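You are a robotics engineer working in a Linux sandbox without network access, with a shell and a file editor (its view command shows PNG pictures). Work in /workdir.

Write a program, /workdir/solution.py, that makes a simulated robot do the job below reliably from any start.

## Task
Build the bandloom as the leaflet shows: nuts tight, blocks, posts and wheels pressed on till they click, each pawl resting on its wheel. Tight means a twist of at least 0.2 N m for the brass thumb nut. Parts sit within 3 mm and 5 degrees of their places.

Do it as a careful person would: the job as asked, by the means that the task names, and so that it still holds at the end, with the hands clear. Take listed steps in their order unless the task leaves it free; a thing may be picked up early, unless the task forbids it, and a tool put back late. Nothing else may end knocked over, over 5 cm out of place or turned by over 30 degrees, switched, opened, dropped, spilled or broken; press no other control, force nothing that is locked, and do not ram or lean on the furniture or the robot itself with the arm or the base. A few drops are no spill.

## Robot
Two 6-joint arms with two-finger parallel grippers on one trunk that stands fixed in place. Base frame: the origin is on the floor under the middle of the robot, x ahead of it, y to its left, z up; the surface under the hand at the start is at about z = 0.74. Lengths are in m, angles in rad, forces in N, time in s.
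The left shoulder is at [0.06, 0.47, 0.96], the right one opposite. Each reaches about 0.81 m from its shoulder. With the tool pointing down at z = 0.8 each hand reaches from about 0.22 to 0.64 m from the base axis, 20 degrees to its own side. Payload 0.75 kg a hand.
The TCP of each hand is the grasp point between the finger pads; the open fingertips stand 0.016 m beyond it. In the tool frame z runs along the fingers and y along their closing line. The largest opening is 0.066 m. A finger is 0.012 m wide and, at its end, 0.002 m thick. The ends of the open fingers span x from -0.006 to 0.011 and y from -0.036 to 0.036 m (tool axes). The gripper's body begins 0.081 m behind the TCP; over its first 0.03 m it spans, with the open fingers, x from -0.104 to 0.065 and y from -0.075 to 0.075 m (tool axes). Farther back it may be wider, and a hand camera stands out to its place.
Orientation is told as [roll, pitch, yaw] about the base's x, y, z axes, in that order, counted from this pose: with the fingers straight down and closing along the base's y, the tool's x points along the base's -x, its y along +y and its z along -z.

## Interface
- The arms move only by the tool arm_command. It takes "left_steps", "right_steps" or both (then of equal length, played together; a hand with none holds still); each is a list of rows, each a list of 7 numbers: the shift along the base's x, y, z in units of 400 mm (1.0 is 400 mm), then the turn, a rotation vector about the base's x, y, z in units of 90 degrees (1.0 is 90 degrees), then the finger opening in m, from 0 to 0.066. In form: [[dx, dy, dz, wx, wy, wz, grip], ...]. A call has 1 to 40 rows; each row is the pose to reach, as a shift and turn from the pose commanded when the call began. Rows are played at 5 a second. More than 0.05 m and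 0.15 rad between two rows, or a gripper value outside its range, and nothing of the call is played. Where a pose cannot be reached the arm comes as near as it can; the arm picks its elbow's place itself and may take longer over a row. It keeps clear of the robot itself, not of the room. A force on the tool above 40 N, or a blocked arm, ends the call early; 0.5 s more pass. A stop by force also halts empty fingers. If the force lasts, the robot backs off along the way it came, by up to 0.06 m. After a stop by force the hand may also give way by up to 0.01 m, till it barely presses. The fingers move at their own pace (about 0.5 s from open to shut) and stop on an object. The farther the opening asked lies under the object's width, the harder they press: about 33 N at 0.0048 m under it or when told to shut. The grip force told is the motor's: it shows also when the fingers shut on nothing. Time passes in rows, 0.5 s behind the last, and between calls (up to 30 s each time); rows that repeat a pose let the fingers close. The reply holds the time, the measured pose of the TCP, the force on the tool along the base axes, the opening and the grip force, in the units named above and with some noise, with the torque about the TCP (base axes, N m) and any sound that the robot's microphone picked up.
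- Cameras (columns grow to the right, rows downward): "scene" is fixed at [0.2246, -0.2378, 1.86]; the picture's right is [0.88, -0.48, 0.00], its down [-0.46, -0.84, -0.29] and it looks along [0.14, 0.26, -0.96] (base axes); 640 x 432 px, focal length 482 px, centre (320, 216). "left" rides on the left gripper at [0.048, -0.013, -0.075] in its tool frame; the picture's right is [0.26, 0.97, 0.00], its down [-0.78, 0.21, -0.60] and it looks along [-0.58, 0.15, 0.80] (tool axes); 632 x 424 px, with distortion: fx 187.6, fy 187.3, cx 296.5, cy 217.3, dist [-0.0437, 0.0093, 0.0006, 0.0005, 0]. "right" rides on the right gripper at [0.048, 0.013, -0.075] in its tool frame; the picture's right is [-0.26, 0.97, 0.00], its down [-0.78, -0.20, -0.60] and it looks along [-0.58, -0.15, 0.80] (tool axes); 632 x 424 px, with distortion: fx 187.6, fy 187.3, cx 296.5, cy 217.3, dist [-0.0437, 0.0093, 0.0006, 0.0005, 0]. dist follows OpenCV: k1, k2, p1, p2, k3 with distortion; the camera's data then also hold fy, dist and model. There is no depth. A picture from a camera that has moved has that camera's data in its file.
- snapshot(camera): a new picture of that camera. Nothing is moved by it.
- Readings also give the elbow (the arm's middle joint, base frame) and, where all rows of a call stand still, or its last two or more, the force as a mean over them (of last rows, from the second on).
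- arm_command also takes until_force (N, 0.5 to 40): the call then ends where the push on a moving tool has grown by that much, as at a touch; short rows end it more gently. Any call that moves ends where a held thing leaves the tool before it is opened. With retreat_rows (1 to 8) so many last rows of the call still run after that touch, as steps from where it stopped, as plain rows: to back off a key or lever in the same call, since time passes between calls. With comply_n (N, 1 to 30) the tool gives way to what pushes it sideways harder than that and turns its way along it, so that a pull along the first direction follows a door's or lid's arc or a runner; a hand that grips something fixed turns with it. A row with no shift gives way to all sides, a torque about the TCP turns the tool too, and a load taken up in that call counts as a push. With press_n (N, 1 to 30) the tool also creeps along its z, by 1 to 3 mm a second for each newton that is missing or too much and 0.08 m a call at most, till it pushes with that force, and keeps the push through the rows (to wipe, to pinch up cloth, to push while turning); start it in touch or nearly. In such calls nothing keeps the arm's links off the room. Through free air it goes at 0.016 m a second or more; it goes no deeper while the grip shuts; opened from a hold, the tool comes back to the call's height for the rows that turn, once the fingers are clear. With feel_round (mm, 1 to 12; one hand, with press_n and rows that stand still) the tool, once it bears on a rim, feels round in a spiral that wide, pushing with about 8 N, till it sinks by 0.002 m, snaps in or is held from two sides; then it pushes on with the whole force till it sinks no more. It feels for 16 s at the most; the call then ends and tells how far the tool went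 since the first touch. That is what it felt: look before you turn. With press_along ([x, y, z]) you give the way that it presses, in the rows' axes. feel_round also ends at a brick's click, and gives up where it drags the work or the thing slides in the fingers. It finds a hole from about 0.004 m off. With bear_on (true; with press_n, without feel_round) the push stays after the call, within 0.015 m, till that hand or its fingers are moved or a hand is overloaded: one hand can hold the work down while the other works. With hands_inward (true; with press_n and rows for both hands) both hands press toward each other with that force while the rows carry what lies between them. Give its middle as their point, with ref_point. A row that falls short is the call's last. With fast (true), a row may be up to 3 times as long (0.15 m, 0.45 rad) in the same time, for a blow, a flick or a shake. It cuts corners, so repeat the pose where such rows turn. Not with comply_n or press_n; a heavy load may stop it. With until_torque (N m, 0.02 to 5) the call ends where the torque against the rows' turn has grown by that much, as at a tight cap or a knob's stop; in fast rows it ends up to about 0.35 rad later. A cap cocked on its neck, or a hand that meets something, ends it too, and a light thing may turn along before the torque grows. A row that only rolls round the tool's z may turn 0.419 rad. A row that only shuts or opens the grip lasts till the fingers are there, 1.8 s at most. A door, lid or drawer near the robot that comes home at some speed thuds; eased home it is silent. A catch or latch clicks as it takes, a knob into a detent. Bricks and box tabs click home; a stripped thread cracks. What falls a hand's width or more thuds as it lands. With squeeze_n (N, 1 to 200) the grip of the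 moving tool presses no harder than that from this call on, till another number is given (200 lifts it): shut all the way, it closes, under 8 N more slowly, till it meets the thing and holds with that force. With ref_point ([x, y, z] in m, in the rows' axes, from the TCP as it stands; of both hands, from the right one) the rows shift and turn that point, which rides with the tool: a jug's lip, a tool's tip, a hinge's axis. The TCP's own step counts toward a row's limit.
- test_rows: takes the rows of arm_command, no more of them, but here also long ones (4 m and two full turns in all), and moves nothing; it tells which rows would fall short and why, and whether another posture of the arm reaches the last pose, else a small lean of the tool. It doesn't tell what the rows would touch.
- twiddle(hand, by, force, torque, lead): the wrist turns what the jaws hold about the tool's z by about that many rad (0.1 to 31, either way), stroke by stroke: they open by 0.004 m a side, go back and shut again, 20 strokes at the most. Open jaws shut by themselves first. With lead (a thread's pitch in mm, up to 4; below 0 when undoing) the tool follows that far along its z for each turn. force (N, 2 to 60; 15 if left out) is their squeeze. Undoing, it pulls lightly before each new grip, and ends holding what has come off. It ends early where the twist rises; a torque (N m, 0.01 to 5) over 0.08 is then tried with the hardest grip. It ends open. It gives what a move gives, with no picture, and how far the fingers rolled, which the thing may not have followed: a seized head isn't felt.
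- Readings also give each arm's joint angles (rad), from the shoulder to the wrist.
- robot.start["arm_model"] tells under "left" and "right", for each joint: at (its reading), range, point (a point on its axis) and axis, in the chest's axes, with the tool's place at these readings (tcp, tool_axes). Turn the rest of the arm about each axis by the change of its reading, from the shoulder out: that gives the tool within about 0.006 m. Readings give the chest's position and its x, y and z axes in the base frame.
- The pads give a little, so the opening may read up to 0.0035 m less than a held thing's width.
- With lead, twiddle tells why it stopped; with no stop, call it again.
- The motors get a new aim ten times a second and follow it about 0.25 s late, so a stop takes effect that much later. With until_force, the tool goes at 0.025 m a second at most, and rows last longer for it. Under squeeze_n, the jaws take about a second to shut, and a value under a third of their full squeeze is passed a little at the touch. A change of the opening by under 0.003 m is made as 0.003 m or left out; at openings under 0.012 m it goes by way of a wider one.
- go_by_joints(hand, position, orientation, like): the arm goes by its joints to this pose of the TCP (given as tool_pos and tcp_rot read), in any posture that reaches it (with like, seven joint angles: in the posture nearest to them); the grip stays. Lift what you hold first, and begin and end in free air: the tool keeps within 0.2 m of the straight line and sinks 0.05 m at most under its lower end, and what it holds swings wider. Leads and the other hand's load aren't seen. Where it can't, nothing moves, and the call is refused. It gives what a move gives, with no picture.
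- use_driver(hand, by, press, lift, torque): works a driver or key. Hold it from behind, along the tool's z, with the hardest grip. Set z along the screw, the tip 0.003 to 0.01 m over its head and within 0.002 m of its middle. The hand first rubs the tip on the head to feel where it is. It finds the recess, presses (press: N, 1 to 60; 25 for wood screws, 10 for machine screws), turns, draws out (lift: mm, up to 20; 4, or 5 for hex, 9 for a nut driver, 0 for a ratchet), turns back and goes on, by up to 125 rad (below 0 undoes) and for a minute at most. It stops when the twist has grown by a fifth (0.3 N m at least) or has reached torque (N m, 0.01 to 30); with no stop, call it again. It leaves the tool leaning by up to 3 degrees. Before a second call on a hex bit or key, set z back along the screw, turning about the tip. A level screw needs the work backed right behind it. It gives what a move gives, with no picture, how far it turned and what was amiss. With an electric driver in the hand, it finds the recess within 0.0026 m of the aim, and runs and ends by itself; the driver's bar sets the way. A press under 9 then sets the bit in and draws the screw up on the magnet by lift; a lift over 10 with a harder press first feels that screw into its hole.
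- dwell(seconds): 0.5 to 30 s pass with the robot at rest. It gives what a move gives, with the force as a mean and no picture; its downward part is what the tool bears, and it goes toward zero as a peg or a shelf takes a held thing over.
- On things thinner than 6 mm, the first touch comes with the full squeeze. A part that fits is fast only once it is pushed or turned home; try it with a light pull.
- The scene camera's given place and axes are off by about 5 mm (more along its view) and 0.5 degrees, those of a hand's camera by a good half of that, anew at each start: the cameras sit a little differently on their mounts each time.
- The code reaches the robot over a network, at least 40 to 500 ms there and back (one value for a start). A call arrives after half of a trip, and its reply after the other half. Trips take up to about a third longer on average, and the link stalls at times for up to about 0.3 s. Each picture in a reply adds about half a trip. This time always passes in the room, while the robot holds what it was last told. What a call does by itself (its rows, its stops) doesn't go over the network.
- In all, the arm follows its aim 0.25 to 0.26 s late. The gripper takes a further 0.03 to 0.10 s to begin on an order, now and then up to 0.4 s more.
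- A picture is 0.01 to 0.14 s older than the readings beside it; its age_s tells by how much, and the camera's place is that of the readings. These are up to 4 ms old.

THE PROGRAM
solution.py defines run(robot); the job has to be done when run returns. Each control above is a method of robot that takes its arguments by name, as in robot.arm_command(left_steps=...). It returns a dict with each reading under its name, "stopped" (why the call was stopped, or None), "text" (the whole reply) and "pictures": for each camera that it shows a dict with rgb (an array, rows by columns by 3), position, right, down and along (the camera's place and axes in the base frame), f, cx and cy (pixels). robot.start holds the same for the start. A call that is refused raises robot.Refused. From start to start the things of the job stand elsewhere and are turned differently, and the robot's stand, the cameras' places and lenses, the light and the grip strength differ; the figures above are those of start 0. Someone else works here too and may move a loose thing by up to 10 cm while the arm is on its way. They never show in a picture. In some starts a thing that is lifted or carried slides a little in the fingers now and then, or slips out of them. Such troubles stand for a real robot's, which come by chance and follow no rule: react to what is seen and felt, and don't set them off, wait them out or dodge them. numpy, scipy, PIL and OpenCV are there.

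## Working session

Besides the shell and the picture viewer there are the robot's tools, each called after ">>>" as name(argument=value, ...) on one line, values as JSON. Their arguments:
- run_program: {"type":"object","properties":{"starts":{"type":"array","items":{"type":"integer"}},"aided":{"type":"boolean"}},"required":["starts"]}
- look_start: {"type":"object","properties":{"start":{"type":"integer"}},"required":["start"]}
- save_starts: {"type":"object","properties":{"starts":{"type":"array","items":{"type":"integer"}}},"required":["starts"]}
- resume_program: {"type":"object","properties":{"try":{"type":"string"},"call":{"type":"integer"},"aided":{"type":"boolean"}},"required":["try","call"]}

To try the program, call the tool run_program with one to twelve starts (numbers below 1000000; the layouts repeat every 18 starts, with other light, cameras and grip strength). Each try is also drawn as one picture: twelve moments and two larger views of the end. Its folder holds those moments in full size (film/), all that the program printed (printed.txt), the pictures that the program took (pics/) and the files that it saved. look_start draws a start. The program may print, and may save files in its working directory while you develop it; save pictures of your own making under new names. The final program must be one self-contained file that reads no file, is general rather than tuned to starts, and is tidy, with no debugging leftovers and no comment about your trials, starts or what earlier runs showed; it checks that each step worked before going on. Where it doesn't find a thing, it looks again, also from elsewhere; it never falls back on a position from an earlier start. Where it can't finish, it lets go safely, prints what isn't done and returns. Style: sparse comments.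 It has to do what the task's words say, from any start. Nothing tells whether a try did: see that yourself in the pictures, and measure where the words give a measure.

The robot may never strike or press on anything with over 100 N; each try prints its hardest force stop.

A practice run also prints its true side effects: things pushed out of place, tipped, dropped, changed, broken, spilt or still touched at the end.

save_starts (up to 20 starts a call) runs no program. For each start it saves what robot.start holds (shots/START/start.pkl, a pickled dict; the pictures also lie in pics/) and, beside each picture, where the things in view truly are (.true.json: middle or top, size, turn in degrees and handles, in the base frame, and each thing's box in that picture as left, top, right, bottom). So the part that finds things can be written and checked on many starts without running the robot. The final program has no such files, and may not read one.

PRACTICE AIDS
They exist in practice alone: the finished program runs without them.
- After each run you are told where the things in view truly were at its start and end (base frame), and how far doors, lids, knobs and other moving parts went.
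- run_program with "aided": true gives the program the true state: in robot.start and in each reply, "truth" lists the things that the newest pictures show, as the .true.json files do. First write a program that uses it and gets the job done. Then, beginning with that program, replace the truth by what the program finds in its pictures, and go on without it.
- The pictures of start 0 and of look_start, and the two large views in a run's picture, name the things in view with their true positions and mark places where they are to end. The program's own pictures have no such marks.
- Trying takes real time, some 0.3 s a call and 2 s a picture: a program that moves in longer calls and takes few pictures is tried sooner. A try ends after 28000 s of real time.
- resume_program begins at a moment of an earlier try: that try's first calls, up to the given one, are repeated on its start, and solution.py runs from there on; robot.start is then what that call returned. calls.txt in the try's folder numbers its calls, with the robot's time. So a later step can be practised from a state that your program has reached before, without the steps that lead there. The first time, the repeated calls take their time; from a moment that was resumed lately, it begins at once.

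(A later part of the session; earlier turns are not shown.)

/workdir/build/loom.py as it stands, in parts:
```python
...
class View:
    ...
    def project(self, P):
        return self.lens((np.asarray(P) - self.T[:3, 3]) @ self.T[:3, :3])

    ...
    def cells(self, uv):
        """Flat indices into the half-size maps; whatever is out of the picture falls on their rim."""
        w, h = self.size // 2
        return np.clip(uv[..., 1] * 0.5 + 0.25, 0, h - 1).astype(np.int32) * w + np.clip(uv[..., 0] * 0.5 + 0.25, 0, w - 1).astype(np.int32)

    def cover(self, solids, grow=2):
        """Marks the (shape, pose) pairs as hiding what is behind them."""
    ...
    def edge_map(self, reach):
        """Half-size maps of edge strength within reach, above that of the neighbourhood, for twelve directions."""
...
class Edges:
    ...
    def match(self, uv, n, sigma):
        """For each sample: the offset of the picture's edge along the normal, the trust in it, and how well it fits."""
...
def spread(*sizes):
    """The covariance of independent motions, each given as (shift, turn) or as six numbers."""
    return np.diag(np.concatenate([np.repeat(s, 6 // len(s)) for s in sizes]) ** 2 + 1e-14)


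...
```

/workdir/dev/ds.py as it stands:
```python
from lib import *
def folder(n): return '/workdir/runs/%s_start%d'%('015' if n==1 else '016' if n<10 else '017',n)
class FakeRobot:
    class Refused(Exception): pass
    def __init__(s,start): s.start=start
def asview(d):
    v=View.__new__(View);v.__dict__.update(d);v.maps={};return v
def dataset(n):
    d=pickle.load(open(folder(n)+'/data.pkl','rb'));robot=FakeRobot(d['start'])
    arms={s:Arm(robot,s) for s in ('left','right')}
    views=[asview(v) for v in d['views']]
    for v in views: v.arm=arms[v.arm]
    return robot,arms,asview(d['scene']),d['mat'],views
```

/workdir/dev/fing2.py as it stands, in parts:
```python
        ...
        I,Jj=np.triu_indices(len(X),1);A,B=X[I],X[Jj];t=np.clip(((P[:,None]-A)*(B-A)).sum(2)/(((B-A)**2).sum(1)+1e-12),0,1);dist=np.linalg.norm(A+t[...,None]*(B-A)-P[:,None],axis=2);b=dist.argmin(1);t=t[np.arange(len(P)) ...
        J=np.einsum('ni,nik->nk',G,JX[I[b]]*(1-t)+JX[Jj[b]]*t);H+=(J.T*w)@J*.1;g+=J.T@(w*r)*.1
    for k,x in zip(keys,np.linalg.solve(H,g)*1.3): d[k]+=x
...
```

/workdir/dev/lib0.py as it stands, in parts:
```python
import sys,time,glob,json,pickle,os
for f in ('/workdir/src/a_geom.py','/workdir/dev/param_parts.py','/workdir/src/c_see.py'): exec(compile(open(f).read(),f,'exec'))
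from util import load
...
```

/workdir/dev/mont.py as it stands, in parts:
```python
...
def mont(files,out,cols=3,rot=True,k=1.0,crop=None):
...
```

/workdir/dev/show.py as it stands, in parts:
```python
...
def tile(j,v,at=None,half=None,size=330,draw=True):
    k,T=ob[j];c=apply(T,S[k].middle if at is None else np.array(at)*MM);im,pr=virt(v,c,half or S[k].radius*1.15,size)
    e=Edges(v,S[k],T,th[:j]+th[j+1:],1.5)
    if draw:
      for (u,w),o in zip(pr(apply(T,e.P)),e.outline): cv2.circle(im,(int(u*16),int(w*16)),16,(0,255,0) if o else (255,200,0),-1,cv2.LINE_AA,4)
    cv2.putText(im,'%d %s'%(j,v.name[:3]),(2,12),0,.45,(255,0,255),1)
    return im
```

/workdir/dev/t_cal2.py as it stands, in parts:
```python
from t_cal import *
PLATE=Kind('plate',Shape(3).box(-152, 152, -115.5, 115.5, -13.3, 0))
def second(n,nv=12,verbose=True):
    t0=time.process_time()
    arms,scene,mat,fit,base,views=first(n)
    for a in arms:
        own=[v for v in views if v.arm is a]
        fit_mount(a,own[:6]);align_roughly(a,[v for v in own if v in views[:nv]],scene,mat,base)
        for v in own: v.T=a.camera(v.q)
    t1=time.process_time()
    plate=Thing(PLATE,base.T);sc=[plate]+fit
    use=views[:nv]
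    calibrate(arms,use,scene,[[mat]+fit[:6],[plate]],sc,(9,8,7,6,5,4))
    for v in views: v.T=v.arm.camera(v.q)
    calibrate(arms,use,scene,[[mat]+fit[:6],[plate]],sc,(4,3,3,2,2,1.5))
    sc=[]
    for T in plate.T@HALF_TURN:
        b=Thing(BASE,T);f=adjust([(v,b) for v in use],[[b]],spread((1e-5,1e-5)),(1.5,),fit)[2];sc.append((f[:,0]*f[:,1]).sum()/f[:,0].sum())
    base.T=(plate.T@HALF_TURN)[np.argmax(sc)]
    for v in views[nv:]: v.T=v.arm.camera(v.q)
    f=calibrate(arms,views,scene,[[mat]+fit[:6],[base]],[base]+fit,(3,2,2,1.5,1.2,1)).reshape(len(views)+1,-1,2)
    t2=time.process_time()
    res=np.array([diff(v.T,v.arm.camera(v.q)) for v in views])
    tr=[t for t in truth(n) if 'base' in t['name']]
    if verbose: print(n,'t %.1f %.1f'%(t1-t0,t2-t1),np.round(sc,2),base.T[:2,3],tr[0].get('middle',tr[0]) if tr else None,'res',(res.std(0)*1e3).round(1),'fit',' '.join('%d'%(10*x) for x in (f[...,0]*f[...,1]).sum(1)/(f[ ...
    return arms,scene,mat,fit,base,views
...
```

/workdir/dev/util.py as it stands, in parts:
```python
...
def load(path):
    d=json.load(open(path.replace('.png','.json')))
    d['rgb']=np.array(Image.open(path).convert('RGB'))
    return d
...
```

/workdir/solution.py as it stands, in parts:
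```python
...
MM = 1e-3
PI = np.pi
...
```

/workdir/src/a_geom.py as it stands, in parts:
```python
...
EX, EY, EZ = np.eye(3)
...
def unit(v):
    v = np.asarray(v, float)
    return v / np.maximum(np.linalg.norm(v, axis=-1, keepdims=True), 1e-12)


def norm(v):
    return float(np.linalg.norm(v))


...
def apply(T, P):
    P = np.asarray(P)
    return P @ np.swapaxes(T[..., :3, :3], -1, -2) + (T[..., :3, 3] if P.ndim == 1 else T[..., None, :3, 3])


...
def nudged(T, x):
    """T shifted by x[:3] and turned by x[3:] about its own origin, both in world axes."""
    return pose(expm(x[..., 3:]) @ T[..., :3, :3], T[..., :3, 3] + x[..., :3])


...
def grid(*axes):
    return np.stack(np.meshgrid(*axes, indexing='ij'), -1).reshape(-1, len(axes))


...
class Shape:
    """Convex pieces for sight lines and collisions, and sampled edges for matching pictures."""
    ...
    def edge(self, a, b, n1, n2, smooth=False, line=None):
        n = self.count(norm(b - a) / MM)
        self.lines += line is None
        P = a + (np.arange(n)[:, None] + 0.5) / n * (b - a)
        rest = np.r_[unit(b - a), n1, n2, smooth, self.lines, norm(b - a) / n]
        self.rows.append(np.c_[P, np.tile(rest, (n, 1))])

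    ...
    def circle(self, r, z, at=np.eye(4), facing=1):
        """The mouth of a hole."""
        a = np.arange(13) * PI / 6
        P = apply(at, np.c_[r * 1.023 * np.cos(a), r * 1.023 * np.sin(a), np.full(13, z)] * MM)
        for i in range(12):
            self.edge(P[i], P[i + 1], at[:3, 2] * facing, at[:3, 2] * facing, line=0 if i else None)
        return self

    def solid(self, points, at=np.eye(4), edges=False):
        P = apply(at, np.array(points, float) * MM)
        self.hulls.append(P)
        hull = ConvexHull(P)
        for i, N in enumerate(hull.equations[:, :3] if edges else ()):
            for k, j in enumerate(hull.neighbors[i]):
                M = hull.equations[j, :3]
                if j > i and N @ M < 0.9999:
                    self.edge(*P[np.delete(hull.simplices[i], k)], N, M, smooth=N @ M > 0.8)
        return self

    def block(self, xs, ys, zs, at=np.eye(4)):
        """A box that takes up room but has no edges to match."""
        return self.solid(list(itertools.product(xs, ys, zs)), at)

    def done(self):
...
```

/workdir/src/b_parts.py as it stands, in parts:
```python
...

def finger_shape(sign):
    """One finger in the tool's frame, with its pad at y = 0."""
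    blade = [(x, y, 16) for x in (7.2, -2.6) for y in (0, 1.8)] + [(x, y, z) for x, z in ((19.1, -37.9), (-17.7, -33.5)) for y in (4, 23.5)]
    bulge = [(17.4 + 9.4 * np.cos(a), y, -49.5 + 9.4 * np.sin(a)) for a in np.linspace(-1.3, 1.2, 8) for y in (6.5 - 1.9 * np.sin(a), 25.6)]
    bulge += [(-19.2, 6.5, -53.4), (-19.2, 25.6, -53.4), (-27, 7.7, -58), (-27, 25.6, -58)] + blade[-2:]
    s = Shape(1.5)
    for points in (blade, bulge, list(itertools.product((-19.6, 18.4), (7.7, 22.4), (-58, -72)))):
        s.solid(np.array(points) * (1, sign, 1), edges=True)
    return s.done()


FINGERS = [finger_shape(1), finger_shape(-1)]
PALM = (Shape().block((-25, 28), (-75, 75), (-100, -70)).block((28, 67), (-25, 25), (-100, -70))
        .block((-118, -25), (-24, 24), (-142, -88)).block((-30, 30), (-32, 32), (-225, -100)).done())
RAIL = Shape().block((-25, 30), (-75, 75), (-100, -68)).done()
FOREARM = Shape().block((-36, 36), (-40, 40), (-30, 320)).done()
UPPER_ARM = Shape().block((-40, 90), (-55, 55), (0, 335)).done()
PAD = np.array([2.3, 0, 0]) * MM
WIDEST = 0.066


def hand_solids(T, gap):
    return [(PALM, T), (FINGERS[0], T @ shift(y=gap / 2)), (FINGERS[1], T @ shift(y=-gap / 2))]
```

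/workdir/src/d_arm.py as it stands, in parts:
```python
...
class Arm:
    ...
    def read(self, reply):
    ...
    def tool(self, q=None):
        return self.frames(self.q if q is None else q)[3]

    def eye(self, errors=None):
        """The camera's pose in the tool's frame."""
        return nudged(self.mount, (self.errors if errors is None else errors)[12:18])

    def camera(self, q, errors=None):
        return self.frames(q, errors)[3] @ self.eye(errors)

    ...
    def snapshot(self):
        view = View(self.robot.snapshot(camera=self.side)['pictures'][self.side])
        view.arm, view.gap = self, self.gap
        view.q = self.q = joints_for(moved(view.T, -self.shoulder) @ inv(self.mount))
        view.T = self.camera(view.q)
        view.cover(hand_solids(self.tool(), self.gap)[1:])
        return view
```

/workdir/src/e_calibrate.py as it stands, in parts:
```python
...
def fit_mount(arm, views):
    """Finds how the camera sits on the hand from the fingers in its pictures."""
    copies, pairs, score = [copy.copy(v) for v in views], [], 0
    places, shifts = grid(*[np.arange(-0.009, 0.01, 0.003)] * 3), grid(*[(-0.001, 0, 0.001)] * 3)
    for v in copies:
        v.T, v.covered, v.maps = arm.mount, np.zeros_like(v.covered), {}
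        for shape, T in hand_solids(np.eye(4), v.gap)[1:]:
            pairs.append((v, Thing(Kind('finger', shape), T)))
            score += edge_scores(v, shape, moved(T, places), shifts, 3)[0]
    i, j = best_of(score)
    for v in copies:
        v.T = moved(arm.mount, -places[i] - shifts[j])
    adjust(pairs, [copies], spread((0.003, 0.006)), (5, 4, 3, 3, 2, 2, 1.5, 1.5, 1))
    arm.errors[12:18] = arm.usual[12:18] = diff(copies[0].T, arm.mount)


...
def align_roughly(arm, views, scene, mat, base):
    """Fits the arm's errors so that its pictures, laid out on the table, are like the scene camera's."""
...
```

View /tmp/b.png

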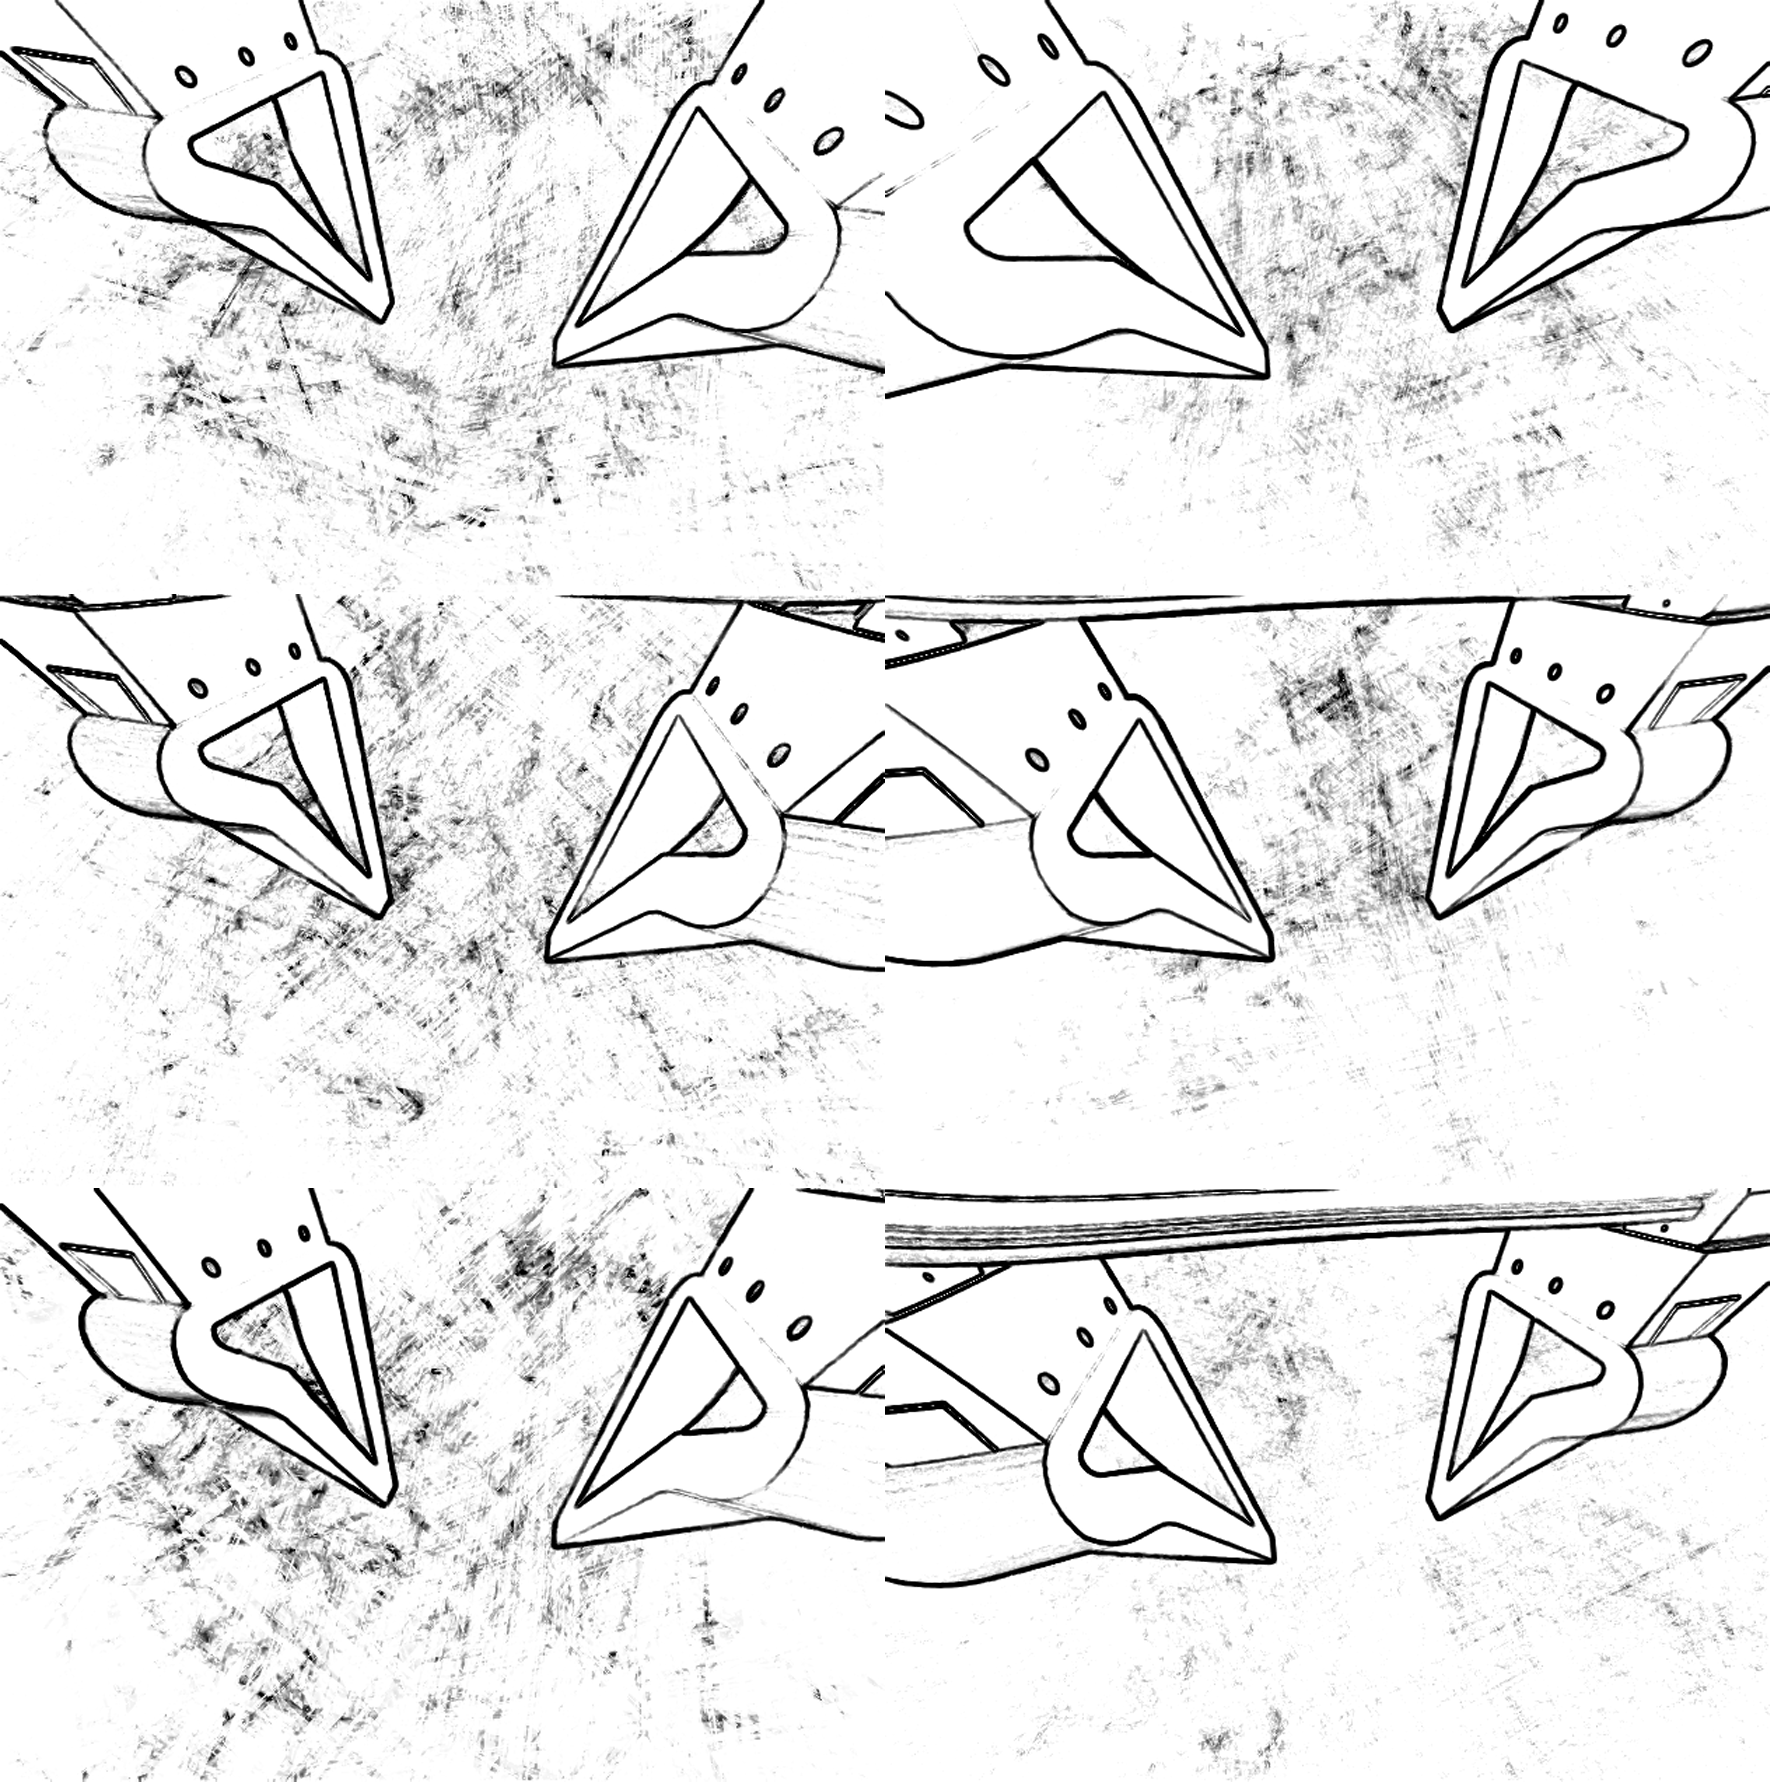

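```bash
cd /workdir/dev && cat > fing3.py <<'EOF'
from ds import *
from scipy.optimize import least_squares
import re
txt='''0L A(383,322) B(393,300) C(370,281) D(323,72) E(276,183) G(262,229) H1(290,41) H2(247,56) H3(185,76) I(162,118) J(317,53) K(65,105)
0R A(555,367) B(554,340) C(577,325) D(698,108) G(680,316) H1(740,73) H2(774,99) H3(828,140) I(835,207) J(713,84)
1L A(1268,377) B(1267,349) C(1243,336) D(1104,93) G(1127,330) H1(1048,46) H2(994,70) J(1085,62)
1R A(1451,331) B(1439,309) C(1464,287) D(1522,62) E(1576,181) G(1590,232) H1(1560,23) H2(1616,36) H3(1698,52) I(1731,100) J(1528,39)
2L A(381,917) B(391,896) C(369,878) D(325,678) E(280,785) G(266,830) H1(294,651) H2(253,667) H3(198,688) I(175,726) J(319,659) K(86,714)
2R A(547,961) B(547,936) C(568,921) D(679,716) G(655,912) H1(712,686) H2(739,713) H3(778,754) I(783,815) J(693,694)
3L A(1273,961) B(1272,934) C(1250,920) D(1140,719) G(1165,910) H1(1105,691) H2(1077,718) H3(1037,759) I(1034,817) J(1126,698)
3R A(1439,918) B(1428,896) C(1450,876) D(1490,683) E(1533,787) G(1546,830) H1(1516,655) H2(1554,672) H3(1605,693) I(1629,734) J(1495,664) K(1715,720)
4L A(387,1505) B(397,1483) C(375,1463) D(334,1262) E(287,1368) G(272,1412) H1(304,1233) H2(264,1248) H3(211,1267) I(189,1305) J(330,1242) K(97,1296)
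4R A(554,1547) B(555,1520) C(577,1506) D(689,1297) G(665,1491) H1(726,1266) H2(755,1290) H3(799,1328) I(805,1388) J(704,1274)
5L A(1274,1562) B(1273,1536) C(1254,1524) D(1144,1330) G(1170,1524) H1(1111,1306) H2(1085,1337) H3(1049,1383) I(1047,1442) J(1130,1308)
5R A(1438,1519) B(1428,1498) C(1450,1477) D(1491,1291) E(1531,1395) G(1543,1437) H1(1517,1267) H2(1555,1285) H3(1605,1310) I(1627,1348) J(1495,1273) K(1712,1337)'''
cams=[]
for n in (0,7,16):
    r,arms,scene,matT,views=dataset(n)
    for a in arms.values(): cams.append(([v for v in views if v.arm is a][0],a.mount))
print(cams[0][1])
names='A B C D E G H1 H2 H3 I J K'.split();obs=[]
for l in txt.split('\n'):
    k=int(l[0]);sg=1 if l[1]=='L' else -1
    for nm,x,y in re.findall(r'(\w+)\((\d+),(\d+)\)',l): obs.append((k,sg,names.index(nm),631-((int(x)-885*(k%2)+.5)/1.4-.5),423-((int(y)-594*(k//2)+.5)/1.4-.5)))
def res(x):
    P=x[:36].reshape(-1,3);E=x[36:].reshape(6,6);r=[]
    for k,sg,i,u,v in obs:
        w,m=cams[k];w.T=nudged(m,E[k]*1e-3);r.append(w.project((P[i]+(0,33,0))*(1,sg,1)*MM)-(u,v))
    return np.r_[np.ravel(r),(E/(3,3,3,5,5,5)).ravel()]
x=np.r_[np.tile((0,3,-30.),12),np.zeros(36)]
s=least_squares(res,x,loss='soft_l1');print(np.std(s.fun[:-36]))
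for n,p in zip(names,s.x[:36].reshape(-1,3)): print(n,p.round(1))
print(s.x[36:].reshape(6,6).round(1))
EOF
python fing3.py
```

```text
[[ 0.2561 -0.7749 -0.5779  0.0485]
 [ 0.9667  0.205   0.1535 -0.012 ]
 [-0.0005 -0.598   0.8015 -0.0749]
 [ 0.      0.      0.      1.    ]]
0.6532259338233529
A [12.9 -3.1  7.9]
B [ 5.1 -4.4  4.7]
C [  8.1  -2.2 -10.7]
D [ -9.3   2.6 -57.5]
E [ 13.8   3.3 -45.8]
G [ 22.7   1.8 -41.8]
H1 [ -4.3   3.  -63.3]
H2 [  5.9   3.4 -63.2]
H3 [ 16.6   3.5 -63.2]
I [ 22.7   3.8 -60.4]
J [-10.8   3.4 -60.6]
K [ 22.5  21.9 -60. ]
[[-0.2  0.6  1.6  2.2  3.6 -2.6]
 [-5.1  0.   4.9  4.4 -3.9  2.9]
 [ 0.2  0.3 -0.6  2.4 -1.6 -4.9]
 [ 3.2 -0.9 -1.5 -2.9 -2.5  2.2]
 [ 3.7  0.8  0.4  3.1  3.5 -2.2]
 [-2.7 -2.3 -4.7 -1.8  1.1  3.6]]
```

```bash
cd /workdir/dev && sed -i 's/return np.r_\[np.ravel(r),(E\/(3,3,3,5,5,5)).ravel()\]/return np.r_[np.ravel(r),P[0,1]*10,P[1,1]*10,(E\/(3,3,3,5,5,5)).ravel()]/' fing3.py && python fing3.py | tail -19
```

```text
0.6712906090014857
A [ 9.1  0.  16.7]
B [-1.4 -0.  16.7]
C [ 3.   1.7 -2.6]
D [-16.7   7.1 -55.3]
E [  9.4   7.9 -42.1]
G [ 19.4   6.2 -37.6]
H1 [-11.    7.5 -61.9]
H2 [  0.5   7.9 -61.8]
H3 [ 12.5   8.1 -61.8]
I [ 19.4   8.4 -58.6]
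J [-18.3   8.  -58.7]
K [ 19.1  28.9 -58.1]
[[-0.2 -0.8  1.9  2.4  3.6 -2.1]
 [-5.7  1.5  5.6  4.3 -3.8  2.5]
 [ 0.3 -1.2 -0.6  2.6 -1.6 -4.3]
 [ 3.4  0.5 -1.7 -3.2 -2.5  1.7]
 [ 4.  -0.6  0.5  3.2  3.4 -1.8]
 [-2.8 -0.9 -5.2 -2.   1.1  3.1]]
```

```bash
cd /workdir/dev && cat > fing4.py <<'EOF'
from ds import *
# polylines on the finger (y from the pad)
W=dict(A=(9.1,0,16.7),B=(-1.4,0,16.7),B2=(-19.5,7,-51),C=(3,1.7,-2.6),D=(-16.7,7.1,-55.3),E=(9.4,7,-42.1),F=(17,7.6,-54.5),F2=(19,7.3,-47.5),G=(19,6.2,-37),
 I=(19.4,8.4,-58.6),I2=(19.4,8.6,-68),J=(-18.3,8,-59),J2=(-18.3,8.5,-72),A2=(9.1,1.8,16.7),O=(19.3,24,-38),K=(19.1,28.9,-58.1),K2=(19.1,28.9,-68),
 H1=(-11,7.5,-61.9),H2=(.5,7.9,-61.8),H3=(12.5,8.1,-61.8),Ci=(17.5,7.5,-50),Co=(17.5,28.9,-50),R=(9,1.,0))
names=list(W);x0=np.array([W[k] for k in names],float).ravel()
def wire(x):
    p=dict(zip(names,x.reshape(-1,3)));L=[]
    for a,b in (('A','B'),('B','B2'),('A','G'),('C','D'),('C','E'),('E','F2'),('D','F'),('I','I2'),('J','J2'),('A2','O'),('K','K2')):
        n=int(norm(np.subtract(W[a],W[b]))/1.5)+1;L.append(p[a]+np.linspace(.08,.92,n)[:,None]*(p[b]-p[a]))
    for h,r,a in [(k,p['R'][1],np.arange(9)*PI/4) for k in('H1','H2','H3')]+[(k,p['R'][0],np.linspace(-1,.9,14)) for k in('Ci','Co')]:
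        L.append(p[h]+r*np.c_[np.cos(a),-.1*np.sin(a)*(h!='Co'),np.sin(a)])
    return np.concatenate([(l[1:]+l[:-1])/2 for l in L]),np.concatenate([unit(l[1:]-l[:-1]) for l in L]),np.concatenate([[i]*(len(l)-1) for i,l in enumerate(L)])
class Wire(Edges):
    def __init__(s,view,P,T,line): s.view,s.P,s.T,s.line=view,P,T,line
cams=[]
for n in range(18):
    r,arms,scene,matT,views=dataset(n)
    for a in arms.values():
        own=[v for v in views if v.arm is a];cams.append(([v for v in own if v.gap>.06][:3]+[v for v in own if v.gap<.06][:1],a.mount))
def place(x,sg,gap):
    P,T,line=wire(x);return (P*MM+(0,gap/2,0))*(1,sg,1),T*(1,sg,1),line
def coarse(vs,m):
    G=grid(*[np.arange(-.010,.0101,.001)]*3);s=0
    for v in vs[:3]:
        v.T=m;v.covered[:]=False;maps=v.edge_map(3)
        for sg in(1,-1):
            P,T,line=place(x0,sg,v.gap);e=Wire(v,P[::4],T[::4],line[::4]);_,uv,n,_=e.place(np.eye(4));b=np.round(np.arctan2(n[:,1],n[:,0])*12/PI).astype(int)%12
            s=s+maps[b,v.cells(v.project(e.P-G[:,None]))].mean(1)
        v.maps={}
    return G[np.argmax(s)]
E=np.array([np.r_[coarse(*c),0,0,0] for c in cams]);x=x0.copy()
for it,sig in enumerate((5,4,4,3,3,2,2,2,1.5,1.5,1,1,1)):
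    n=len(x);JX=np.stack([wire(x+d)[0]-wire(x)[0] for d in np.eye(n)*.01],-1)*100*MM
    pr=np.r_[np.full(n,1/2.**2),np.tile(np.r_[[.003]*3,[.004]*3]**-2,36)];H=np.diag(pr);b=-pr*np.r_[x-x0,E.ravel()];fit=[];per=[]
    for k,(vs,m) in enumerate(cams):
        f=[]
        for v in vs:
            v.T=nudged(m,E[k])
            for sg in(1,-1):
                P,T,line=place(x,sg,v.gap);e=Wire(v,P,T,line);P,uv,nn,G=e.place(np.eye(4));r,w,g=e.match(uv,nn,sig)
                ok=((uv>4)&(uv<v.size-5)).all(1)
                if v.gap<.06: ok&=np.isin(line,(2,9) if sg*m[1,3]>0 else (0,1,2,9,14,15))
                w=w*ok/(.25*sig**2+.1*np.bincount(line,w)[line]*10)
                J=np.c_[np.einsum('ni,nik->nk',G*(1,sg,1),JX),-G,-np.cross(P-v.T[:3,3],G)];c=np.r_[np.arange(n),n+6*k+np.arange(6)]
                H[np.ix_(c,c)]+=(J.T*w)@J;b[c]+=J.T@(w*r);f.append(g[ok].mean());per.append(np.bincount(line,g*ok,16)/(np.bincount(line,ok,16)+1e-9)/(v.gap>.06 or np.nan))
        fit.append(np.mean(f))
    s=np.linalg.solve(H,b)*1.2;x+=s[:n];E+=s[n:].reshape(-1,6)
print(np.round(fit,2));print(np.nanmean(per,0).round(2));print({k:tuple(map(float,p.round(2))) for k,p in zip(names,x.reshape(-1,3))});print(E.mean(0)*1e3,E.std(0)*1e3);print((E*1e3).round(1)[:8])
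pickle.dump(E,open('mounts.pkl','wb'))
ims=[]
for k in (1,14,33):
    vs,m=cams[k]
    for v in (vs[0],vs[3]):
        im=cv2.resize((255*(v.rgb[...,::-1]/255.)**.6).astype(np.uint8),None,fx=1.5,fy=1.5)
        for sg in(1,-1):
            for u in (v.project(place(x,sg,v.gap)[0])+.5)*1.5-.5: cv2.circle(im,tuple(map(int,u.round())),1,(0,255,0),-1)
        ims.append(im[::-1,::-1][:430])
mont(ims,'/tmp/b.png',2)
EOF
python fing4.py
```

```text
[0.77 0.74 0.67 0.71 0.7  0.73 0.77 0.74 0.78 0.62 0.72 0.69 0.72 0.71 0.77 0.67 0.71 0.61 0.76 0.7  0.7  0.73 0.72 0.73 0.69 0.72 0.67 0.71 0.71 0.72 0.75 0.72 0.72 0.74 0.65 0.65]
[0.77 0.78 0.66 0.72 0.77 0.79 0.76 0.62 0.73 0.75 0.28 0.78 0.77 0.75 0.59 0.46]
{'A': (9.1, -0.28, 15.51), 'B': (-1.24, -0.11, 16.07), 'B2': (-24.03, 6.07, -49.51), 'C': (2.54, 1.67, -1.77), 'D': (-16.69, 6.85, -55.59), 'E': (10.42, 6.17, -43.1), 'F': (17.01, 7.51, -55.42), 'F2': (16.71, 6.97, -49.72), 'G': (18.74, 5.77, -37.1), 'I': (19.2, 8.09, -58.6), 'I2': (19.18, 8.05, -68.0), 'J': (-18.03, 7.33, -58.99), 'J2': (-17.82, 7.24, -71.98), 'A2': (8.57, 1.73, 16.56), 'O': (19.5, 24.97, -37.55), 'K': (19.0, 27.72, -58.12), 'K2': (18.88, 27.9, -68.02), 'H1': (-11.12, 7.38, -61.91), 'H2': (0.52, 7.64, -61.86), 'H3': (12.28, 7.88, -61.82), 'Ci': (19.16, 7.24, -49.98), 'Co': (19.95, 25.03, -49.77), 'R': (8.28, 1.1, 0.0)}
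[ 0.179  -0.1794  0.2236  0.1847  0.034  -0.6721] [2.5962 1.4489 3.4806 2.7555 2.9906 2.8289]
[[-0.6 -0.4  1.7  3.7  5.   2.1]
 [-6.   1.   5.4  2.8 -0.5 -1.6]
 [-1.7  1.3  0.   0.6  1.   1.5]
 [ 2.6  1.2 -1.1 -0.5 -1.9 -5. ]
 [ 0.9  2.8 -0.3 -1.4  2.4  2.5]
 [-2.8 -3.3  2.4  1.7  5.3 -4.8]
 [-3.5  1.4  6.5 -1.3 -5.7  1.1]
 [ 4.8 -1.  -6.5 -0.8  1.6  2.3]]
```

View /tmp/b.png

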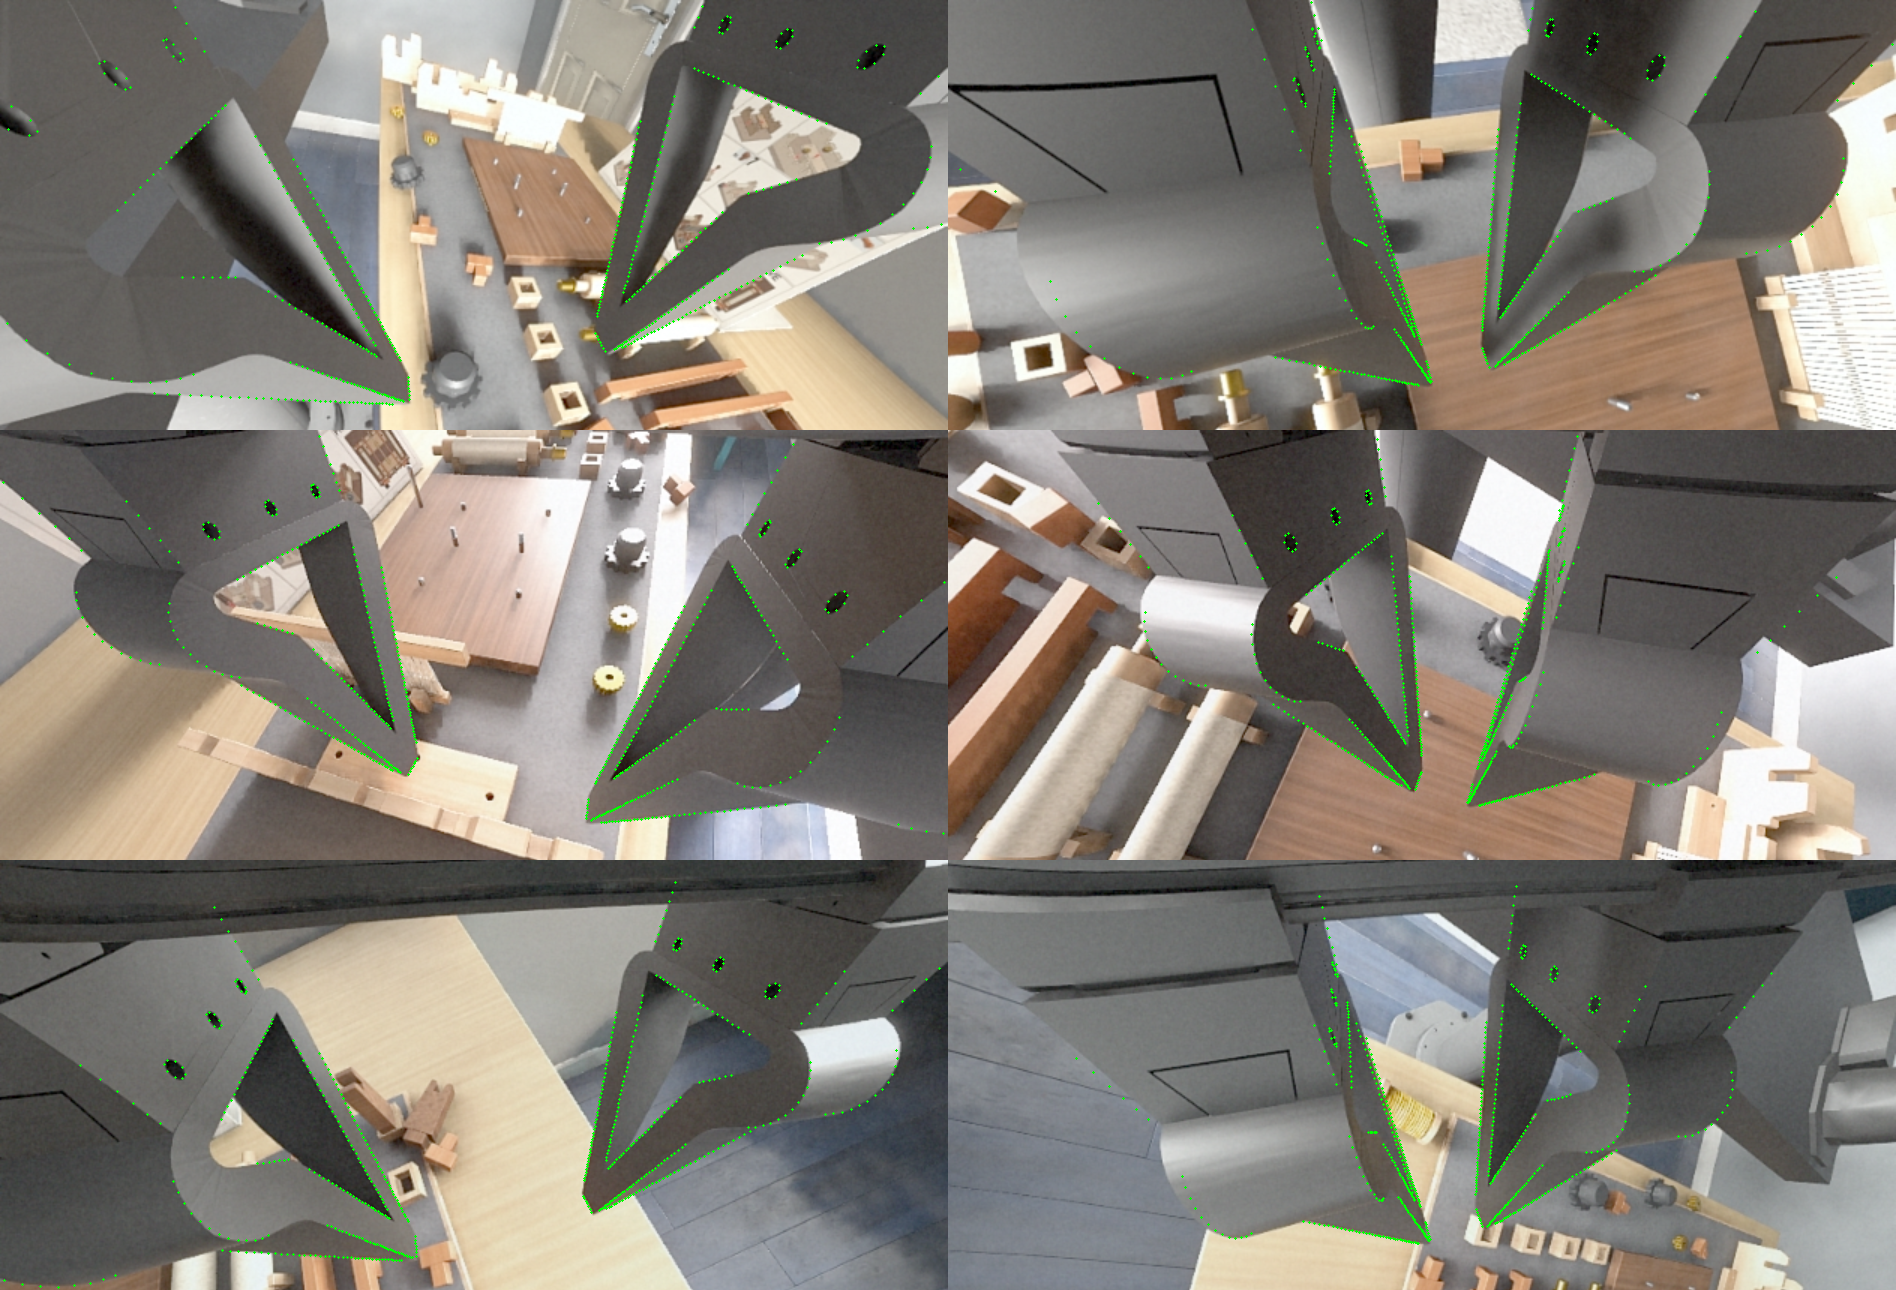

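```bash
cd /workdir && python - <<'EOF'
p='/workdir/src/b_parts.py';s=open(p).read()
a=s.index("def finger_shape");b=s.index("FINGERS = [")
s=s[:a]+'''def finger_shape(sign):
    """One finger in the tool's frame, with its pad at y = 0; its edges are the lines on its inner face."""
    def arc(x, y, z, r, a):
        return np.c_[x + r * np.cos(a), y - 0.1 * r * np.sin(a), z + r * np.sin(a)].tolist()

    rim = [(18.7, 5.8, -37.1), (9.1, -0.3, 15.5), (-1.2, -0.1, 16.1), (-24, 6.1, -49.5)]
    window = [(17, 7.5, -55.4), (-16.7, 6.85, -55.6), (2.5, 1.7, -1.8), (10.4, 6.2, -43.1), (16.7, 7, -49.7)]
    back = [(8.6, 1.7, 16.5), (19.5, 25, -37.5)]
    bulge = arc(19.2, 7.2, -50, 8.3, np.linspace(-1, 0.9, 8))
    holes = [arc(x, 7.6 + 0.02 * x, -61.9, 1.1, np.arange(9) * PI / 4) for x in (-11.1, 0.5, 12.3)]
    s = Shape(1.5)
    for line in [rim, window, back, bulge] + holes:
        P = np.array(line) * (1, sign, 1) * MM
        for a, b in zip(P, P[1:]):
            s.edge(a, b, -sign * EY, -sign * EY)
    root = [rim[0], back[1], (-26, 7, -57), (-26, 27, -57)] + bulge + [(x + 0.4, 27, z) for x, _, z in bulge]
    for points in (rim + back + [(-1.2, 1.7, 16.1), (-24, 27, -49.5)], root, grid((-18, 19.3), (7.9, 28), (-56, -74))):
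        s.solid(np.array(points) * (1, sign, 1))
    return s.done()


'''+s[b:]
s=s.replace("RAIL = Shape().block((-25, 30), (-75, 75), (-100, -68)).done()","RAIL = Shape().block((-25, 13), (-75, 75), (-100, -73)).done()")
s=s.replace("PAD = np.array([2.3, 0, 0]) * MM","PAD = np.array([3.5, 0, 0]) * MM")
open(p,'w').write(s)
p='/workdir/src/a_geom.py';s=open(p).read()
a=s.index("    def solid(self");b=s.index("    def block(")
s=s[:a]+'''    def solid(self, points, at=np.eye(4)):
        self.hulls.append(apply(at, np.array(points, float) * MM))
        return self

'''+s[b:]
s=s.replace("list(itertools.product(xs, ys, zs))","grid(xs, ys, zs)")
open(p,'w').write(s)
p='/workdir/src/d_arm.py';s=open(p).read()
s=s.replace('''        view.T = self.camera(view.q)
        view.cover(hand_solids(self.tool(), self.gap)[1:])
        return view
''','''        return self.locate(view)

    def locate(self, view):
        view.T, view.covered = self.camera(view.q), np.zeros_like(view.covered)
        view.cover([(RAIL, self.tool(view.q))] + hand_solids(self.tool(view.q), view.gap)[1:])
        return view
''')
open(p,'w').write(s)
p='/workdir/src/e_calibrate.py';s=open(p).read()
s=s.replace("copies, pairs, score = [copy.copy(v) for v in views], [], 0","copies, pairs, score = [copy.copy(v) for v in views if v.gap > 0.06][:4], [], 0")
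s=s.replace("spread((0.003, 0.006)), (5, 4, 3, 3, 2, 2, 1.5, 1.5, 1))","spread((0.003, 0.004)), (5, 4, 3, 3, 2, 2, 1.5, 1.5, 1))")
open(p,'w').write(s)
EOF
python build.py; cd dev; cat > t_mount.py <<'EOF'
from ds import *
E=pickle.load(open('mounts.pkl','rb'));D=[]
for n in range(18):
  r,arms,scene,matT,views=dataset(n);t0=time.process_time()
  for a in arms.values():
    own=[v for v in views if v.arm is a]
    fit_mount(a,own[::-1]);D.append((a.errors[12:18]-E[len(D)])*1e3)
D=np.array(D);print(D.mean(0),D.std(0),abs(D).max(0))
EOF
python t_mount.py
python - <<'EOF'
s=open('t_cal2.py').read()
s=s.replace("fit_mount(a,own[:6]);align_roughly(a,[v for v in own if v in views[:nv]],scene,mat,base)","fit_mount(a,own[:6]);[a.locate(v) for v in own];align_roughly(a,[v for v in own if v in views[:nv]],scene,mat,base)").replace("[mat]+fit[:6]","[mat]").replace("tr[0].get('middle',tr[0]) if tr else None","((base.T[:2,3]-tr[0]['centre'][:2])*1e3).round()").replace("base.T[:2,3],((","((").replace("PLATE=Kind","#")
open('t_cal2.py','w').write(s)
EOF
(python t_cal2.py 0 1 2 3 4 5 6 7 8 > /tmp/o1 & python t_cal2.py 9 10 11 12 13 14 15 16 17 >/tmp/o2; wait); cat /tmp/o1 /tmp/o2
```

```text
[-0.0117 -0.0183 -0.057   0.051   0.65   -0.217 ] [0.0428 0.0844 0.0496 0.4318 0.9259 0.9408] [0.0981 0.2365 0.1723 0.8546 2.6994 2.8763]
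0 t 4.9 1.4 [0.57 0.72] [-2. -2.] res [0.4 0.6 0.5 2.1 2.8 1.6] fit 7 4 6 6 5 6 5 4 5 6 5 6 6 5 6 6 5 6 6 5 6 6 6
1 t 4.4 1.3 [0.49 0.6 ] [ 3. -2.] res [0.5 0.7 0.8 4.1 2.  2. ] fit 6 5 5 5 4 5 4 4 5 5 6 6 4 6 5 5 6 6 5 5 6 6 6
2 t 4.2 1.3 [0.55 0.68] [ 4. -7.] res [0.5 0.9 0.6 3.  2.4 2.1] fit 6 5 5 5 5 6 5 4 4 5 6 6 5 6 6 5 5 5 5 5 6 6 6
3 t 3.2 1.2 [0.56 0.69] [-7.  1.] res [0.7 1.2 0.6 5.3 3.2 3.4] fit 5 5 6 5 5 5 5 5 5 6 6 6 7 6 5 5 6 5 5 7 5 6 7
4 t 3.8 1.2 [0.5  0.64] [ 3. -1.] res [0.5 1.1 0.6 4.3 2.7 2.4] fit 5 5 7 6 3 5 5 4 5 4 6 5 6 4 5 5 5 5 4 6 4 6 6
5 t 4.7 1.4 [0.56 0.71] [-3. -2.] res [0.3 1.1 0.5 2.6 2.  2.5] fit 5 6 6 6 4 6 5 5 6 6 6 7 6 6 6 6 6 6 6 6 5 5 7
6 t 3.0 1.4 [0.5  0.59] [-3.  2.] res [0.6 0.6 1.  4.9 3.  3.5] fit 5 5 5 4 4 5 4 3 5 5 5 5 6 5 5 5 6 5 5 6 7 6 6
7 t 3.6 1.4 [0.53 0.66] [-1. -2.] res [0.7 0.9 0.6 3.9 4.  3.1] fit 5 6 6 5 6 5 5 5 5 6 6 5 5 6 6 6 6 5 6 6 5 6 7
8 t 3.3 1.2 [0.49 0.61] [-9.  1.] res [0.7 1.1 0.6 4.  2.6 2.2] fit 5 5 5 6 5 5 5 5 5 5 5 5 4 5 5 5 5 5 5 5 4 5 5
9 t 4.3 1.3 [0.71 0.59] [-1. -6.] res [0.5 0.8 0.8 3.  3.2 2.8] fit 6 6 5 6 4 6 4 5 5 5 6 4 6 5 5 5 5 6 5 4 4 6 6
10 t 4.6 1.3 [0.54 0.67] [ 6. -3.] res [0.3 0.7 0.6 3.1 2.6 1.9] fit 6 6 6 5 5 6 6 5 5 5 6 6 5 6 6 5 5 6 6 5 6 6 7
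11 t 4.2 1.2 [0.55 0.68] [ 2. -3.] res [0.4 0.5 0.4 3.6 2.  1.3] fit 6 3 6 5 5 6 5 5 4 6 6 7 6 6 6 6 6 6 7 6 6 6 6
12 t 3.3 1.1 [0.53 0.67] [-4. -2.] res [0.5 0.7 0.6 2.8 3.3 3.4] fit 5 6 5 6 6 3 5 4 5 5 6 6 7 6 6 5 5 5 6 5 6 6 6
13 t 5.2 1.5 [0.53 0.68] [-1.  0.] res [0.5 0.7 0.6 3.5 2.3 2. ] fit 4 5 4 5 5 6 6 4 4 6 6 6 4 5 6 5 5 6 6 5 5 6 7
14 t 4.5 1.5 [0.52 0.64] [-4.  1.] res [0.8 1.3 1.1 4.5 3.4 3.4] fit 5 5 5 5 5 4 5 6 5 6 5 6 4 5 6 6 4 5 5 6 5 4 5
15 t 4.3 1.2 [0.52 0.62] [-4.  1.] res [0.9 0.9 1.  4.8 3.7 4.5] fit 5 4 4 5 5 5 5 5 5 5 5 5 6 5 5 4 6 5 5 4 6 4 6
16 t 4.9 1.3 [0.56 0.68] [ 6. -2.] res [0.5 0.7 0.6 4.  2.2 1.7] fit 6 6 6 6 6 6 5 6 6 6 4 5 6 6 5 5 5 6 7 6 5 5 6
17 t 3.4 1.3 [0.56 0.69] [-3.  2.] res [0.4 0.6 0.9 4.2 2.4 3.3] fit 5 3 5 6 6 5 4 4 5 6 6 6 6 6 4 6 5 5 6 5 6 6 6
```

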